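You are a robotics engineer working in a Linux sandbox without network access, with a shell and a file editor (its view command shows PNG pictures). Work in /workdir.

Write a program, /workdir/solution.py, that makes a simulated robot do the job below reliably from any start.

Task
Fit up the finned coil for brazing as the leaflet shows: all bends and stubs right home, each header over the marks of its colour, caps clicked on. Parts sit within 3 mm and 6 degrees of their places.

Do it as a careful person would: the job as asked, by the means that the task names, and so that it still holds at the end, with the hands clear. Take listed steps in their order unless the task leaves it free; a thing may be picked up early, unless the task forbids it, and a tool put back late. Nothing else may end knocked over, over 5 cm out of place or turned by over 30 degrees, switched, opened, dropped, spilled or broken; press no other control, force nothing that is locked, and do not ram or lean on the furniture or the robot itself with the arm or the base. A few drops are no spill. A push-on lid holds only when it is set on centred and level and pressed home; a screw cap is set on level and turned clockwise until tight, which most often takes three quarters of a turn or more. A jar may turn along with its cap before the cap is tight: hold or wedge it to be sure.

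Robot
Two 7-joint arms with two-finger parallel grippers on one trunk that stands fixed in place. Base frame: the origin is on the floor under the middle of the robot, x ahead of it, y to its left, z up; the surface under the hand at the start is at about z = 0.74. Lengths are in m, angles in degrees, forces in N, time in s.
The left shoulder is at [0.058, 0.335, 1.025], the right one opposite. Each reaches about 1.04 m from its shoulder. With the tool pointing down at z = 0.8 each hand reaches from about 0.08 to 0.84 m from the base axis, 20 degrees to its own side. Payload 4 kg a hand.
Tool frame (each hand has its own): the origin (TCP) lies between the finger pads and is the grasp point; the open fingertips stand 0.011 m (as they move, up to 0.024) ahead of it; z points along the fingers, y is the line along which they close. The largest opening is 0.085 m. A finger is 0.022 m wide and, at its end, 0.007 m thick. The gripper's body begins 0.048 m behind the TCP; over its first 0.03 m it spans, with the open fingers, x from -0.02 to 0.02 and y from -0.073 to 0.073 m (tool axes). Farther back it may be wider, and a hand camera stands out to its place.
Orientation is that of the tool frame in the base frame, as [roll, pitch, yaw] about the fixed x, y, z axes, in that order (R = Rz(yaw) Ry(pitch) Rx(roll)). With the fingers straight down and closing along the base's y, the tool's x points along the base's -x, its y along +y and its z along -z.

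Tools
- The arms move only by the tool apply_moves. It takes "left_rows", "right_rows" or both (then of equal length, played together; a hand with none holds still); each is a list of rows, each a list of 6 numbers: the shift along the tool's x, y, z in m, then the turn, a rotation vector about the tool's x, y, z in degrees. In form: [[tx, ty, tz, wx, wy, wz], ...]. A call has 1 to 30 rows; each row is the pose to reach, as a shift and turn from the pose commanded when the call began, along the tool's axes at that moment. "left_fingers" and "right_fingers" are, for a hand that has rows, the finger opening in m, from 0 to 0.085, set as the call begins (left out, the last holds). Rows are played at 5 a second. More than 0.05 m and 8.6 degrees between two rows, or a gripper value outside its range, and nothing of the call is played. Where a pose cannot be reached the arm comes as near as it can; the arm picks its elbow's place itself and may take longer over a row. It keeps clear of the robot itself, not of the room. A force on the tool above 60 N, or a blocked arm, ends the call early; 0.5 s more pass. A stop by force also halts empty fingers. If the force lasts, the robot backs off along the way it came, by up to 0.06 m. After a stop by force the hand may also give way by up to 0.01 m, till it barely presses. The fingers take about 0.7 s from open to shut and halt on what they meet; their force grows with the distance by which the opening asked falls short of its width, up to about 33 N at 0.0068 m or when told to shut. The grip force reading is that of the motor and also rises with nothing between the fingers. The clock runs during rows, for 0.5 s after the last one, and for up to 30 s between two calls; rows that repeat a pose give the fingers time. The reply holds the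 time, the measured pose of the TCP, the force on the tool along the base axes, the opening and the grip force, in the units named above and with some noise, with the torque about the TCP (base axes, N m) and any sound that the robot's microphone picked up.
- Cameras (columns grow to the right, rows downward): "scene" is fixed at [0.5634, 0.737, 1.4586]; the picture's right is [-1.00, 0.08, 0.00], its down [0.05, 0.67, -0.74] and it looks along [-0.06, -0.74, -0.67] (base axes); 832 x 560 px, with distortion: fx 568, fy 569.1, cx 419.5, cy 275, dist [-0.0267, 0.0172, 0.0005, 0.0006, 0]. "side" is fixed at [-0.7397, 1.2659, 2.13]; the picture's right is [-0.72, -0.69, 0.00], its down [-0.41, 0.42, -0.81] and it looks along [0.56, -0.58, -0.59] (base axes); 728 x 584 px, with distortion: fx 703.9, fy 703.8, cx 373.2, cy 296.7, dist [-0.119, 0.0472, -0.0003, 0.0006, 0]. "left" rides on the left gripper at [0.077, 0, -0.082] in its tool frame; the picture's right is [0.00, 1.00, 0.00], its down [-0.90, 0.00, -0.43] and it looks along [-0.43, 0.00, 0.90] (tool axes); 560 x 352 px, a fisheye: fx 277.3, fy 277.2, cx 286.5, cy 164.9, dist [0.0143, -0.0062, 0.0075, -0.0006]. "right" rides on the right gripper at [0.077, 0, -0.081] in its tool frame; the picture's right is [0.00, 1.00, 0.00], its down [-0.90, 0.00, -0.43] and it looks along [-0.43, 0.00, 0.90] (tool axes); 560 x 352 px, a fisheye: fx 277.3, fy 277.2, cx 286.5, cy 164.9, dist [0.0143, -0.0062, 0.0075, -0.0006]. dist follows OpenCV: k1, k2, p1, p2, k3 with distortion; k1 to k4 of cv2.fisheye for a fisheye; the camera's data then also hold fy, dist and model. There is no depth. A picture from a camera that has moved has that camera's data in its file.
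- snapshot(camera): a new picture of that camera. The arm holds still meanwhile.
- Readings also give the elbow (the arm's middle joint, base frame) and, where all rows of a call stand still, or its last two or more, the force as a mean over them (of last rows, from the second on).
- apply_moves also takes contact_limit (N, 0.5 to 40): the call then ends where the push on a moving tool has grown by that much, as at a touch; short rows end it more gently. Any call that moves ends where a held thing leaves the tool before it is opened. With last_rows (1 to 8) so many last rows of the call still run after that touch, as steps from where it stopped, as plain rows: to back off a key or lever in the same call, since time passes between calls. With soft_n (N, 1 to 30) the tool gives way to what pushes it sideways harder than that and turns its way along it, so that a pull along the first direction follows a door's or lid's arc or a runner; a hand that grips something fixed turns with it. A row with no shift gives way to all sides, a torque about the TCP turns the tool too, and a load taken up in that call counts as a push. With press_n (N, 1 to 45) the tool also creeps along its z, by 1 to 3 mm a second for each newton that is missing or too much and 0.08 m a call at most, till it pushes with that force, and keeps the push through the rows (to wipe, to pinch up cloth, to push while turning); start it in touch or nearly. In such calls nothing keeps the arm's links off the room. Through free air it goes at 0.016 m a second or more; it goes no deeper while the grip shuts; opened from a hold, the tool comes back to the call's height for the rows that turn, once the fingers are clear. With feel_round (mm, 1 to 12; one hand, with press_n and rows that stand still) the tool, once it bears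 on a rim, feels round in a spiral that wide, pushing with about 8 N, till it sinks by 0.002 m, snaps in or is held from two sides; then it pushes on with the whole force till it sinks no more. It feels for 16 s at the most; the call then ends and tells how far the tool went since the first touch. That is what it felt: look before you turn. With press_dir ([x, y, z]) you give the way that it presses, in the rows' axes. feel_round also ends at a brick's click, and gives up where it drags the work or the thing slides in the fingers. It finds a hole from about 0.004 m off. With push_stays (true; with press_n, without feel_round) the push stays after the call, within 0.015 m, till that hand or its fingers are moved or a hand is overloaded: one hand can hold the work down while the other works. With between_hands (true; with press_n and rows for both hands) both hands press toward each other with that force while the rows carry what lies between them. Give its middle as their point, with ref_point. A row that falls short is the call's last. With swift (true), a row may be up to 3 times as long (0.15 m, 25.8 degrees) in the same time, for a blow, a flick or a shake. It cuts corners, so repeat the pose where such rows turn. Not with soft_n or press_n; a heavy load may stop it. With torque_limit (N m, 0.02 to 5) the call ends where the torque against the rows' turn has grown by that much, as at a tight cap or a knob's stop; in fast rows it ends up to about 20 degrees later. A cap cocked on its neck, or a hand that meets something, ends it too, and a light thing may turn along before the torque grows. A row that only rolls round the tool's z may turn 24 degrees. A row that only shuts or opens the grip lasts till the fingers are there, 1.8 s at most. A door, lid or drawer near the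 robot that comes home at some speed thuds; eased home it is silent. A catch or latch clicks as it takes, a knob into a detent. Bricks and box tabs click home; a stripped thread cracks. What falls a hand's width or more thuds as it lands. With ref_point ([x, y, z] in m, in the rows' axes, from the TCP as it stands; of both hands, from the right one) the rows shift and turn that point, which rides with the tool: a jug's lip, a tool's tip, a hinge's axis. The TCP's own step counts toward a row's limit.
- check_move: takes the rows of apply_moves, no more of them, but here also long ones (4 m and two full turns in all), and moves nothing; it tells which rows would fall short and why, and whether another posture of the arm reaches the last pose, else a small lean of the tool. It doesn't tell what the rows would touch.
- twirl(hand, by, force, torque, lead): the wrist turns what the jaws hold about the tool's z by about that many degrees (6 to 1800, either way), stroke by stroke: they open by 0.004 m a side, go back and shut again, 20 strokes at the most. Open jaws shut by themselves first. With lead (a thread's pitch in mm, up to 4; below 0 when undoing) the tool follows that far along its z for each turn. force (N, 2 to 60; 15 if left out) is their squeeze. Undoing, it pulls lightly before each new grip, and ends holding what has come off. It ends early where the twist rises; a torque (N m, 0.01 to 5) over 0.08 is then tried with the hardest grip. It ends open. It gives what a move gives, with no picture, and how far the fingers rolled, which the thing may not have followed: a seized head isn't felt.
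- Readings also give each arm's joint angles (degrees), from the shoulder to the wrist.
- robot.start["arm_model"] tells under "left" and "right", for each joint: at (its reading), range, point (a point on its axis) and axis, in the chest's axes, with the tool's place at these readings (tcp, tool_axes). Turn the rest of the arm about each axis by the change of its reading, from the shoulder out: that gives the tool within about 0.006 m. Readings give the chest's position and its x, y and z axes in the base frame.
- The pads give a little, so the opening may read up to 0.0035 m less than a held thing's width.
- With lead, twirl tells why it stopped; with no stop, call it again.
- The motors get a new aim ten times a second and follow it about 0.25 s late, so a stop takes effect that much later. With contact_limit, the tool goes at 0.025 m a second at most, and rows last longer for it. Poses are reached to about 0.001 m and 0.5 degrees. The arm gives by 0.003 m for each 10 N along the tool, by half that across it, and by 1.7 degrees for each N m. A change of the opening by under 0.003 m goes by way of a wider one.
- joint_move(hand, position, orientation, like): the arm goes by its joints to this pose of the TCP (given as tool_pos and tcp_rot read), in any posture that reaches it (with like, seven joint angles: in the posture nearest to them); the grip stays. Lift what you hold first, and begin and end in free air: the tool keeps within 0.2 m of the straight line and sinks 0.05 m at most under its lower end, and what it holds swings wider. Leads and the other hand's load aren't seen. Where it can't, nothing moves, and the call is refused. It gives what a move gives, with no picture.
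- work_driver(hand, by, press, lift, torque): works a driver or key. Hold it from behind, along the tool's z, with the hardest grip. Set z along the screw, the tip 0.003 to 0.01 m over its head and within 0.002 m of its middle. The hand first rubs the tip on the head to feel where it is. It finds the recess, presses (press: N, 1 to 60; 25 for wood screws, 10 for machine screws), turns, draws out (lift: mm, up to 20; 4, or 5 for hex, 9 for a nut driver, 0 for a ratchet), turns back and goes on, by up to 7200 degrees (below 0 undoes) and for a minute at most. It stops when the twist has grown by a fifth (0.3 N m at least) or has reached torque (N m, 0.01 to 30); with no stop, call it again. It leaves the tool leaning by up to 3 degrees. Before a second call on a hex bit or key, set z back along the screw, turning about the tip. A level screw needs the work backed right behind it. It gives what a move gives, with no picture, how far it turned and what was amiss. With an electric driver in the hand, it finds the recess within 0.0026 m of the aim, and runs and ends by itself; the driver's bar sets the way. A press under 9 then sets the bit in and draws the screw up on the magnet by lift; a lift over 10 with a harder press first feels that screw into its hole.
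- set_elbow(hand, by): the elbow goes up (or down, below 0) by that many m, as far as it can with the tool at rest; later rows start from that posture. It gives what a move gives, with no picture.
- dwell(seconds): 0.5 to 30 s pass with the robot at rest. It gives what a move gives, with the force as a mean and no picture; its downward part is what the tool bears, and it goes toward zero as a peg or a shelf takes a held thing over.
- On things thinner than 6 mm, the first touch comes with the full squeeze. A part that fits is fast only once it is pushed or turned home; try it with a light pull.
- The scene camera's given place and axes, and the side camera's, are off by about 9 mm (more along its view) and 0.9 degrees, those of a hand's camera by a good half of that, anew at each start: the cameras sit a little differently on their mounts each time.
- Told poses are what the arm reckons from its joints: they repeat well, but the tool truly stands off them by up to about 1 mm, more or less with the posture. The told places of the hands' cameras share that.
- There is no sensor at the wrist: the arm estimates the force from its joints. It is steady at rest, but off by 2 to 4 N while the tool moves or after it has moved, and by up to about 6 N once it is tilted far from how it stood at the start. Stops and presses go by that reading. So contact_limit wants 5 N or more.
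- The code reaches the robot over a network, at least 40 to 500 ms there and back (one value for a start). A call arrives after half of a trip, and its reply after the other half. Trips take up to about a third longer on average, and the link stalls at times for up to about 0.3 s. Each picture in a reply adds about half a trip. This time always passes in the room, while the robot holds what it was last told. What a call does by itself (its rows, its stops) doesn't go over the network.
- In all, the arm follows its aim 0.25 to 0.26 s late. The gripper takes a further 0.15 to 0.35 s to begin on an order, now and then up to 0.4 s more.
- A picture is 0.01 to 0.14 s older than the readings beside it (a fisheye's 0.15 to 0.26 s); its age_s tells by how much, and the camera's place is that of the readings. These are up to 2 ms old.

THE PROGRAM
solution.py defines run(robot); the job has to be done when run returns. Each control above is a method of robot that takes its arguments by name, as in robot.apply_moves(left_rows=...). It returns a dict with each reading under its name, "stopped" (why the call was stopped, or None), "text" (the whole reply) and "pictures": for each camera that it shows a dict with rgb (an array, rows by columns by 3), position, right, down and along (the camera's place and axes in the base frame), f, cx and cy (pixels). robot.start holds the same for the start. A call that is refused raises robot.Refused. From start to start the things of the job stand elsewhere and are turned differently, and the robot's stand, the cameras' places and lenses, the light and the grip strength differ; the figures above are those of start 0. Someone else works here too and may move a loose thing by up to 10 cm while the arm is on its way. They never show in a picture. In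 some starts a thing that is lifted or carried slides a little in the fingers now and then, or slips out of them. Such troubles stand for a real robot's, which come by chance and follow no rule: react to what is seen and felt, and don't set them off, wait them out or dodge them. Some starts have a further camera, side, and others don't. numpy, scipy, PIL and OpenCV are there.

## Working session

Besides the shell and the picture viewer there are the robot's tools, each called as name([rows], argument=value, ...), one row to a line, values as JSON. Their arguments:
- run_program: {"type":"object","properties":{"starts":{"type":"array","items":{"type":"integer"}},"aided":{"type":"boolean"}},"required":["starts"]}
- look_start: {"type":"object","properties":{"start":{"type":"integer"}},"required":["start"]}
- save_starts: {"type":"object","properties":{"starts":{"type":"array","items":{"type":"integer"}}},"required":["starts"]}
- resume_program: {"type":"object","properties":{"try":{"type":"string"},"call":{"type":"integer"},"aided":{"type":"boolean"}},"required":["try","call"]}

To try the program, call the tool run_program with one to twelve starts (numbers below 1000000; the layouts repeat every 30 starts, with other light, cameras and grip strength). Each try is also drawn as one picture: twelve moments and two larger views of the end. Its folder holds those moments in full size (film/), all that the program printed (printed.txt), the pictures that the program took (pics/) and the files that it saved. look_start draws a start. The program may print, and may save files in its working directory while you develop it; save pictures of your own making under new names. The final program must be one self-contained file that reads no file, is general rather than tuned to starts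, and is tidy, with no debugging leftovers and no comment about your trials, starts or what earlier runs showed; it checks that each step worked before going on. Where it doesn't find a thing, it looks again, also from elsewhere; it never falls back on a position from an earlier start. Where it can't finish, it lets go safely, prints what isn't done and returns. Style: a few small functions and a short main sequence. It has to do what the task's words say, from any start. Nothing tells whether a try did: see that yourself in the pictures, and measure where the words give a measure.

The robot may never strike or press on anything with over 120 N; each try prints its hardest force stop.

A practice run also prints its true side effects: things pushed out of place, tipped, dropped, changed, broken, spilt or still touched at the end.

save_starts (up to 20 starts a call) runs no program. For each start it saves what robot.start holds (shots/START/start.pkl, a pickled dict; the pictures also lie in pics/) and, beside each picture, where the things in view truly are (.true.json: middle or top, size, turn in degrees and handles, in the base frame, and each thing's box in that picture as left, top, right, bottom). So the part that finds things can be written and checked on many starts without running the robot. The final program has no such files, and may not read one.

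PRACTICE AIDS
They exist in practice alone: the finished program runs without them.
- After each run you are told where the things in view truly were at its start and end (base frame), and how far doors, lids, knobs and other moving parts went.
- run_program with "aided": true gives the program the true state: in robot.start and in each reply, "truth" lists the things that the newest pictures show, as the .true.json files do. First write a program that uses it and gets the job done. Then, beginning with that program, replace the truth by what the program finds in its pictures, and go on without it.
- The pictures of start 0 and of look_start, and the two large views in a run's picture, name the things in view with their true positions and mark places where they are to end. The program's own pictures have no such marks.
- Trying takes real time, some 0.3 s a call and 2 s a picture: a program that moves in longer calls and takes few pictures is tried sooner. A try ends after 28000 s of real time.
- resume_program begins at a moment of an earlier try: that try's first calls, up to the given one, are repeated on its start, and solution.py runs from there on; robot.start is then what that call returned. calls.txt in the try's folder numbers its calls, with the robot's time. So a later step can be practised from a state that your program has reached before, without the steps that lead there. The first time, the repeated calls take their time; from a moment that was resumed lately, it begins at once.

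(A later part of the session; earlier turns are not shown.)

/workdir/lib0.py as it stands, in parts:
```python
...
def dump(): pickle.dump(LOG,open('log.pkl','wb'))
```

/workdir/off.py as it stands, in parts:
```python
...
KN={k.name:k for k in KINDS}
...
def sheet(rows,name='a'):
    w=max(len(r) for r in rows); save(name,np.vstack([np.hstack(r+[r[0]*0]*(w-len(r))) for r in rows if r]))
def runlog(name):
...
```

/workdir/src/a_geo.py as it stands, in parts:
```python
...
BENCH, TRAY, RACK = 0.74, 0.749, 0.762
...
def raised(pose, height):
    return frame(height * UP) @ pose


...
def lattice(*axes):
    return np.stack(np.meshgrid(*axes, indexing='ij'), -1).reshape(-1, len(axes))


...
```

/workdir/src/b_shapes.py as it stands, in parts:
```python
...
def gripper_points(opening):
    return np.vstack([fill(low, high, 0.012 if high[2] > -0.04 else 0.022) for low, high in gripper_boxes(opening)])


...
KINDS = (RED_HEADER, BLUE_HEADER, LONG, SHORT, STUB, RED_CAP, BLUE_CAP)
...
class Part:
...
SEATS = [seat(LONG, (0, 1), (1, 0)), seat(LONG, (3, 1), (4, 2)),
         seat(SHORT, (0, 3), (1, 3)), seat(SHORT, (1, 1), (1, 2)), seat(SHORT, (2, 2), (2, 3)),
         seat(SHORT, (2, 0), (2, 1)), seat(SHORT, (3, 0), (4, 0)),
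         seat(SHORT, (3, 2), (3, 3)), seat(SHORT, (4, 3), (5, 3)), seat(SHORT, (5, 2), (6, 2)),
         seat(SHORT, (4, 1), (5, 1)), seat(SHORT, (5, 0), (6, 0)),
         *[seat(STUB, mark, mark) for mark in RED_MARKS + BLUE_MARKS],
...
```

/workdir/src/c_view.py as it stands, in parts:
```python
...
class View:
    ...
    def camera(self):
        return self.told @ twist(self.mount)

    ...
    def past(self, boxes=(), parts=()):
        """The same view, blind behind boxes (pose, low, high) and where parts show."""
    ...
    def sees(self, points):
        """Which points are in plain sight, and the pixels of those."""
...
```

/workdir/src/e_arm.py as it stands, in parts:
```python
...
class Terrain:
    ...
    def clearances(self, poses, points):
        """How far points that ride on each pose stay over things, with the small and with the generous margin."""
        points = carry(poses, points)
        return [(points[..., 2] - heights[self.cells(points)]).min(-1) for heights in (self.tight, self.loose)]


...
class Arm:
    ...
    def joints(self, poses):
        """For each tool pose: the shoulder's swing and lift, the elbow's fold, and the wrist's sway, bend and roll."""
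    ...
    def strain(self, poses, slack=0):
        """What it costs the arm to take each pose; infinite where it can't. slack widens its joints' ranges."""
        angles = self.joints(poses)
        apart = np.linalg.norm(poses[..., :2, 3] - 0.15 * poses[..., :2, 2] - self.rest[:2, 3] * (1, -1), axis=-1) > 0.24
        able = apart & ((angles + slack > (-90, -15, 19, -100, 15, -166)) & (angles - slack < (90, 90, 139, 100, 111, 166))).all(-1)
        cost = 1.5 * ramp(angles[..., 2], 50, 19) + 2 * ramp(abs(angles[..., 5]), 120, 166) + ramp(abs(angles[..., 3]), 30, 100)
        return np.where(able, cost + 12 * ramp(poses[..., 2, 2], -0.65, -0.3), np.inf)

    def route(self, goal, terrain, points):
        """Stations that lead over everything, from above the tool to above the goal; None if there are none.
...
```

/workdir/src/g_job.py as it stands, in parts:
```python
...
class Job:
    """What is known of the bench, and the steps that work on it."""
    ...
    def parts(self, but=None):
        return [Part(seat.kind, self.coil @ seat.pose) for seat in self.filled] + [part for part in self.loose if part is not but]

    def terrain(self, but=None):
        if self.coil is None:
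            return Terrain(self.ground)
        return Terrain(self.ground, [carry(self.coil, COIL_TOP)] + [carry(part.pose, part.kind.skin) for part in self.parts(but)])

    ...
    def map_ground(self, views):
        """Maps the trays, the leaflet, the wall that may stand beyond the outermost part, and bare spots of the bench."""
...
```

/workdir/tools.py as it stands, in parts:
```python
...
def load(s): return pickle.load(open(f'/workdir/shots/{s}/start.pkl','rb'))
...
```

View /workdir/tmp/a.png

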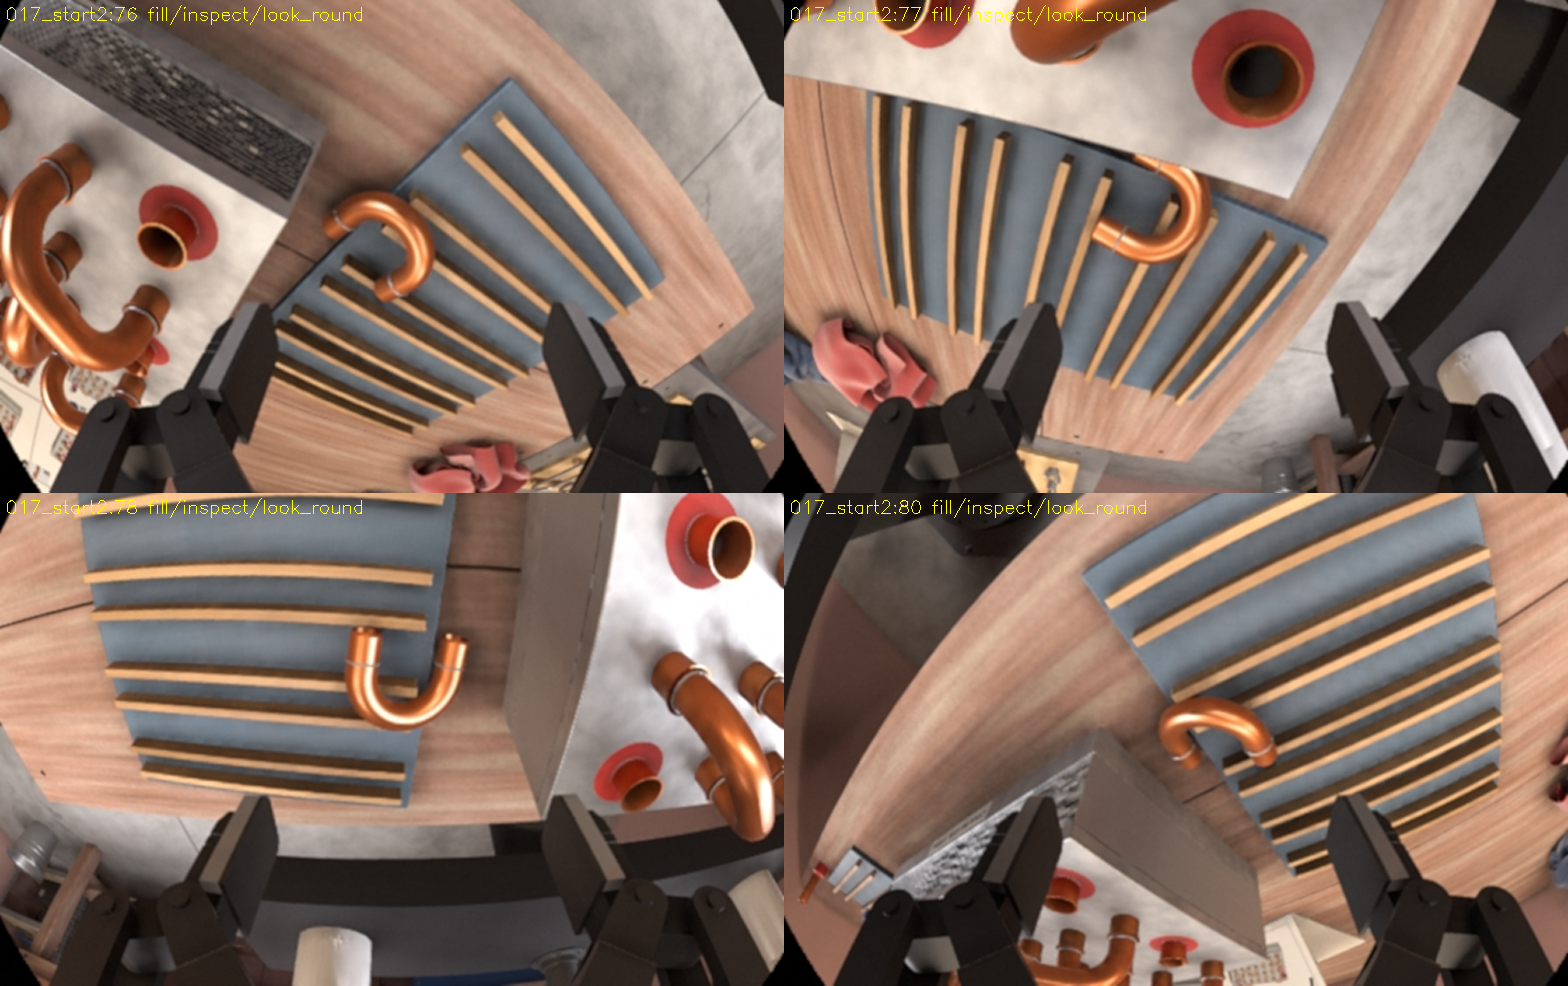

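```bash
cd /workdir; cat >> off.py <<'EOF'
class R0: start=__import__('tools').load(0)
def job_at(name,k=-1):
    """Job as after the k-th survey of a run (ground from that survey's views)."""
    V,E=runlog(name); e=[e for e in E if e[0]=='survey'][k]; J=Job(R0); J.coil,J.boxes=e[2],e[3]
    J.loose=[Part(KN[n],P) for n,P in e[4]]; J.filled=[SEATS[i] for i in e[5]]
    f=f'/workdir/tmp/g_{name}_{e[1][0]}.pkl'
    if os.path.exists(f): J.ground,J.bare,J.wall=pickle.load(open(f,'rb'))
    else:
        J.wall=min([-0.45]+[P[1,3]-.075 for e0 in E if e0[0]=='survey' and e0[1][0]<=e[1][0] for n,P in e0[4]])
        J.map_ground([v.past(J.boxes,J.parts()) for v in V[e[1]]]); pickle.dump((J.ground,J.bare,J.wall),open(f,'wb'))
    for a in J.arms: a.pose=a.rest
    return J,V,E
def calls(name): return pickle.load(open(f'/workdir/runs/{name}/log.pkl','rb'))[2]
EOF
cat > c19.py <<'EOF'
from off import *
J,V,E=job_at('017_start7',0); C=calls('017_start7')
for c in C[-6:]: print(c[0],c[1],c[2][:3,3],c[2][:3,2],c[3],c[6],c[7])
a=J.arms[0]; a.pose=C[-1][2]; print('joints',a.joints(a.pose),'wall',J.wall)
for h in (0,.03,.06,.1,.15): print(h,a.joints(raised(a.pose,h)),a.strain(raised(a.pose,h),4))
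J.filled=SEATS[:16]; J.loose=[p for p in J.loose if p.kind in KINDS[:2]+KINDS[5:]]
print([(p.kind.name,p.spot) for p in J.loose])
print(J.terrain().clearances(a.pose,gripper_points(.036)))
print('rest',a.route(a.rest,J.terrain(),gripper_points(.085)) is not None)
J,V,E=job_at('017_start17',1); C=calls('017_start17'); print('wall',J.wall)
for c in C[-16:]: print(c[0],c[1],c[2][:3,3],c[2][:3,2],c[3],c[6],c[7])
EOF
python c19.py; sed -n 106,117p runs/017_start7/dev.txt | cut -c1-200
```

```text
902.4 right [ 0.617 -0.14   0.935] [-0.266  0.964 -0.002] [-11.5, 74.8, -4.6, 54.9, -69.7, 106.7, 132.0] fill/insert/present play
903.6 right [ 0.619 -0.14   0.92 ] [-0.266  0.964 -0.003] [-11.5, 76.7, -4.6, 53.4, -69.4, 106.6, 132.0] fill/insert play
907.9 right [ 0.618 -0.139  0.879] [-0.269  0.963 -0.003] [-11.5, 81.4, -5.0, 50.5, -68.3, 106.0, 133.9] fill/insert play
910.7 right [ 0.619 -0.139  0.872] [-0.274  0.962 -0.   ] [-11.5, 82.7, -5.5, 49.1, -67.9, 106.3, 133.5] fill/insert play
911.9 right [ 0.619 -0.139  0.872] [-0.276  0.961 -0.005] [-11.5, 82.4, -5.3, 49.3, -67.8, 106.1, 133.7] fill/insert play
913.5 right [ 0.623 -0.153  0.913] [-0.276  0.961 -0.005] [-12.9, 78.6, -6.2, 49.9, -67.4, 107.5, 130.6] fill/insert play
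joints [ -10.159   78.639   49.31    72.953  110.148 -131.094] wall -0.5182952507970799
0 [ -10.159   78.639   49.31    72.953  110.148 -131.094] 13.129353351970675
0.03 [ -10.159   75.424   50.925   73.522  110.609 -129.46 ] 13.033037983915252
0.06 [ -10.159   72.4     52.011   74.232  111.147 -127.468] 12.956570365552476
0.1 [ -10.159   68.665   52.676   75.402  111.951 -124.282] 12.834789636460883
0.15 [ -10.159   64.495   52.277   77.241  113.033 -119.477] 12.674873810187183
[('red header', array([ 0.602, -0.279])), ('blue header', array([ 0.666, -0.251])), ('red cap', array([ 0.39 , -0.428])), ('blue cap', array([ 0.48 , -0.342]))]
[np.float64(-1.1351436185519725), np.float64(-1.1351436185519725)]
rest False
wall -0.4731018684486328
2098.4 left [0.605 0.297 1.05 ] [-0.001  0.005 -1.   ] [4.0, 33.4, 1.1, 59.6, -0.3, 87.1, -87.7] survey play
2099.7 left [0.559 0.301 1.056] [ 0.002  0.005 -1.   ] [4.7, 26.3, 2.2, 70.3, -0.7, 83.3, -92.3] survey hop
2100.9 left [0.509 0.304 1.056] [ 0.005  0.    -1.   ] [5.4, 19.3, 3.2, 81.1, -1.1, 79.4, -96.8] survey hop
2102.2 left [0.456 0.308 1.05 ] [ 0.004 -0.001 -1.   ] [6.1, 12.3, 3.9, 91.8, -0.9, 75.7, -101.4] survey hop
2102.9 left [0.456 0.308 1.05 ] [ 0.002  0.    -1.   ] [6.1, 12.4, 3.9, 91.7, -0.9, 75.9, -101.4] survey play
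2103.9 left [0.456 0.308 1.05 ] [ 0.002  0.    -1.   ] [6.1, 12.4, 3.9, 91.7, -0.9, 75.9, -101.4] survey play
2105.9 left [0.41  0.239 1.052] [ 0.004 -0.    -1.   ] [10.7, 7.8, -4.3, 97.0, 0.7, 75.1, -78.0] survey hop
2107.9 left [0.353 0.188 1.052] [ 0.005  0.001 -1.   ] [19.4, 3.1, -6.7, 102.2, 0.5, 74.4, -52.6] survey hop
2110.0 left [0.291 0.153 1.05 ] [-0.002 -0.001 -1.   ] [24.1, -1.3, -12.5, 107.1, -0.4, 74.1, -26.5] survey hop
2110.8 left [0.292 0.154 1.05 ] [-0.    -0.002 -1.   ] [24.0, -1.2, -12.4, 107.1, -0.4, 74.1, -26.3] survey play
2131.9 left [0.292 0.154 1.05 ] [-0.002 -0.001 -1.   ] [24.0, -1.2, -12.4, 107.1, -0.4, 74.1, -26.3] fill/inspect/look_round play
2133.8 left [0.307 0.21  1.064] [ 0.002 -0.001 -1.   ] [19.2, -4.3, -5.9, 107.3, -0.5, 76.8, -2.4] fill/inspect/look_round hop
2135.8 left [0.309 0.265 1.077] [ 0.    -0.002 -1.   ] [15.5, -7.1, 1.3, 107.5, 0.0, 79.6, 20.4] fill/inspect/look_round hop
2137.8 left [0.3   0.315 1.089] [-0.001 -0.001 -1.   ] [4.7, -9.8, 1.4, 107.2, 0.1, 82.6, 44.0] fill/inspect/look_round hop
2139.7 left [0.28 0.36 1.1 ] [-0.002 -0.003 -1.   ] [-5.3, -12.5, 2.2, 107.3, 0.3, 85.3, 67.2] fill/inspect/look_round hop
2140.5 left [0.28 0.36 1.1 ] [ 0.007  0.002 -1.   ] [-5.1, -12.9, 2.1, 107.6, 0.6, 84.9, 67.4] fill/inspect/look_round play
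      825.4 insert [ 0.5133 -0.1213  0.8754] F [-7.5, 0.0, 14.1] w 0.0156  
      827.5 insert/release/grip [ 0.5132 -0.1214  0.8755] F [-1.5, -0.1, 0.2] w 0.0356  
   inspect stub v54-58 lean 90 90 gap 2.4
seat 15 stub right cost 41.9 direct True from [ 0.7037 -0.3818  0.7479] lean 90 tool lean 0/90 home z 0.8800 real 602
   pick stub v59 share 0.73 d [ 0.1 -0.  -0.1  0.  -0.  -0. ] gap 0.2
      889.6 pick/grip [ 0.7533 -0.3734  0.7655] F [-0.6, 0.4, 1.2] w 0.0156  
   insert coil v60 share 0.86 d [ 0.7 -0.6 -0.  -0.  -0.   0.4] 
   lower fill/insert -0.9 off [-0.3  0.5]
      910.7 insert [ 0.6187 -0.1391  0.8723] F [2.0, -0.3, 5.1] w 0.0156 in row 11 (right hand): the force on the tool changed by as much as 
      911.9 insert/release/grip [ 0.6187 -0.1392  0.8722] F [2.5, -0.6, 3.7] w 0.0356  
seat 16 red header right cost 8.7 direct True from [ 0.6021 -0.2802  0.7502] lean 0 tool lean 15/15 home z 0.9200 real 628
TROUBLE the right arm has no clear way None after v 60
```

```bash
cd /workdir; cat > c20.py <<'EOF'
from off import *
def mosaic(V,z=BENCH,lo=(0.1,-0.85),hi=(1.1,0.85),step=.004):
    ax=[np.arange(a,b,step) for a,b in zip(lo,hi)]; P=lattice(*ax,[z]); acc=np.zeros((len(P),3)); n=np.zeros(len(P))
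    for v in V:
        seen,px=v.sees(P); w=1/np.linalg.norm(P[seen]-v.camera[:3,3],axis=1)**6
        acc[seen]+=v.rgb[px]*w[:,None]; n[seen]+=w
    return np.clip(acc/(n[:,None]+1e-9),0,255).astype(np.uint8).reshape(len(ax[0]),len(ax[1]),3)[::-1,::-1].copy()
ims=[]
for n in sys.argv[1:]:
    V,E=runlog(n); e=[e for e in E if e[0]=='survey'][0]; im=mosaic([v.past(e[3]) for v in V[e[1][:24]]]); cv2.putText(im,n,(5,15),0,.5,(0,255,0),1); ims.append(im)
sheet([ims[i:i+4] for i in range(0,len(ims),4)])
EOF
python c20.py 017_start{1,2,7,9,14,17,21,29} 015_start{0,3,8,10}
```

```text
(no output)
```

View /workdir/tmp/a.png

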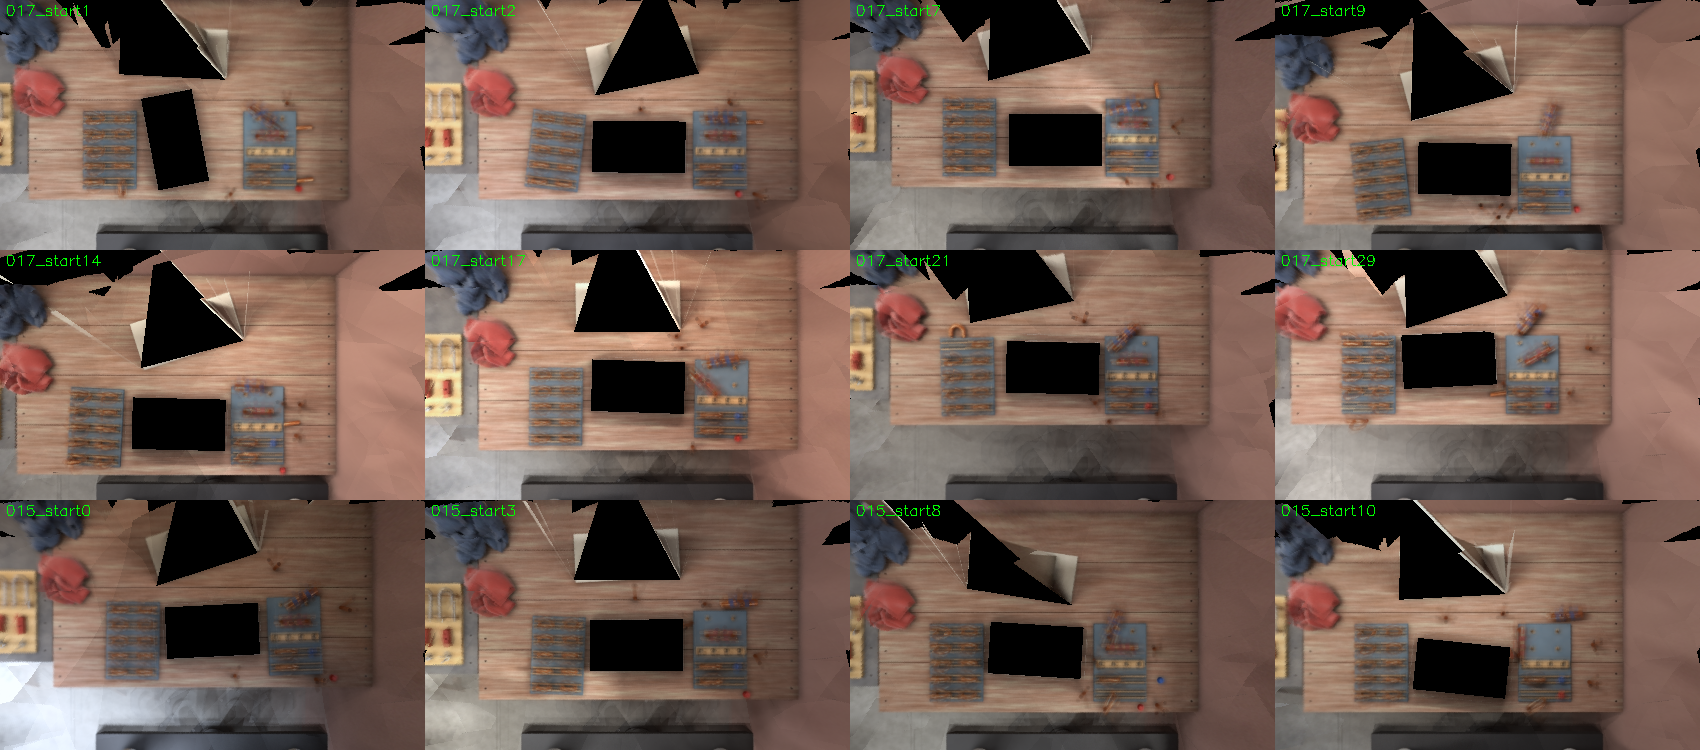

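```bash
cd /workdir; cat > c21.py <<'EOF'
from off import *
def profile(views):
    ys=np.arange(-0.8,-0.4,0.003); P=lattice(np.arange(0.4,0.85,0.01),ys,[BENCH]); steps=[]
    for v in views:
        tones=np.full((len(P),3),np.nan); seen,px=v.sees(P); tones[seen]=np.log(v.rgb[px]+4)
        t=tones.reshape(-1,len(ys),3); steps.append(t[:,4:]-t[:,:-4])
    return ys[2:-2],np.linalg.norm(np.nanmedian(np.vstack(steps),0),axis=1)
for n in sys.argv[1:]:
    V,E=runlog(n); e=[e for e in E if e[0]=='survey'][0]; ys,p=profile([v.past(e[3]) for v in V[e[1][:12]]])
    k=np.nanargmax(p); q=np.where(abs(ys-ys[k])>.02,p,0); k2=np.nanargmax(q)
    print(n,f'edge {ys[k]:.3f} {p[k]:.3f} second {ys[k2]:.3f} {q[k2]:.3f} outermost',round(min(P[1,3] for _,P in e[4]),3))
EOF
python c21.py 017_start{1,2,7,9,14,17,21,29} 015_start{0,3,8,10} 013_start{4,13} 2>&1 | grep -v Warn
```

```text
017_start1 edge -0.551 0.254 second -0.530 0.134 outermost -0.34
017_start2 edge -0.650 0.246 second -0.440 0.168 outermost -0.468
017_start7 edge -0.602 0.263 second -0.581 0.144 outermost -0.443
017_start9 edge -0.548 0.272 second -0.527 0.131 outermost -0.365
017_start14 edge -0.500 0.355 second -0.479 0.127 outermost -0.352
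017_start17 edge -0.449 0.290 second -0.647 0.283 outermost -0.398
017_start21 edge -0.593 0.286 second -0.572 0.118 outermost -0.377
017_start29 edge -0.500 0.319 second -0.479 0.120 outermost -0.399
015_start0 edge -0.647 0.279 second -0.440 0.214 outermost -0.515
015_start3 edge -0.650 0.320 second -0.443 0.267 outermost -0.471
015_start8 edge -0.548 0.321 second -0.515 0.124 outermost -0.392
015_start10 edge -0.548 0.299 second -0.527 0.120 outermost -0.423
013_start4 edge -0.440 0.269 second -0.653 0.252 outermost -0.476
Traceback (most recent call last):
  File "/workdir/c21.py", line 9, in <module>
    V,E=runlog(n); e=[e for e in E if e[0]=='survey'][0]; ys,p=profile([v.past(e[3]) for v in V[e[1][:12]]])
                     ~~~~~~~~~~~~~~~~~~~~~~~~~~~~~~~~^^^
IndexError: list index out of range
```

```bash
cd /workdir; for d in runs/01[3-7]_*; do grep -H -B1 "left the tool" $d/dev.txt 2>/dev/null | cut -c6-170; done; grep -h -i "someone\|moved by\|slid\|slip" runs/01[3-7]_*/*.txt | sort | uniq -c | sort -rn | head; ls runs/017_start2; cat runs/017_start29/dev.txt | grep -n "is_home" | awk '$6<0.6 || $NF>2.5' | cut -c1-150 | head -40
```

```text
013_start10/dev.txt-      204.9 pick/grip [ 0.2806 -0.1931  0.7978] F [-0.4, -0.6, 0.5] w 0.0152  
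013_start10/dev.txt:      207.0 insert/travel [ 0.3102 -0.1353  0.9157] F [-0.6, -0.3, 0.1] w 0.0 in row 7 (right hand): the held thing left the tool; the commanded 
015_start3/dev.txt-      767.0 insert/travel [0.7016 0.0065 0.9167] F [-0.4, 0.3, -1.8] w 0.016  
015_start3/dev.txt:      769.4 insert/travel [0.6312 0.0825 0.9707] F [0.0, 1.4, -1.2] w 0.0 (right hand): the held thing left the tool; the commanded pose is n thud
015_start8/dev.txt-      798.7 insert/travel [ 0.3243 -0.0879  0.9715] F [0.4, -0.5, -3.0] w 0.0  thud
015_start8/dev.txt:      799.5 insert/travel [ 0.3248 -0.0877  0.9711] F [-0.1, 0.2, -2.3] w 0.0 (left hand): the held thing left the tool; the commanded pose is no 
017_start2/dev.txt-      627.1 pick/grip [0.429  0.2842 0.8022] F [1.9, -1.0, 3.2] w 0.0151  
017_start2/dev.txt:      632.5 insert/travel [0.4942 0.2297 0.9266] F [1.2, -0.3, 2.1] w 0.0 (left hand): the held thing left the tool; the commanded pose is no 
017_start29/dev.txt-      930.0 pick/grip [ 0.5312 -0.0595  0.772 ] F [0.4, -2.0, -0.2] w 0.0156  
017_start29/dev.txt:      932.1 pick [ 0.5318 -0.0595  0.7877] F [0.4, -1.1, -0.1] w 0.0 in row 5 (right hand): the held thing left the tool; the commanded  
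calls.txt
dev.txt
film
film.png
log.pkl
pics
printed.txt
solution.py
132:   is_home stub v* share 0.72 d [-0.1  0.  -3.4 -0.2 -0.2 -0. ] gap 3.4
133:   is_home stub v* share 0.83 d [-0.   0.  -3.  -0.2  0.1  0. ] gap 3.0
196:   is_home stub v* share 0.00 d [ 0.  0.  0. -0.  0. -0.] gap 0.0
```

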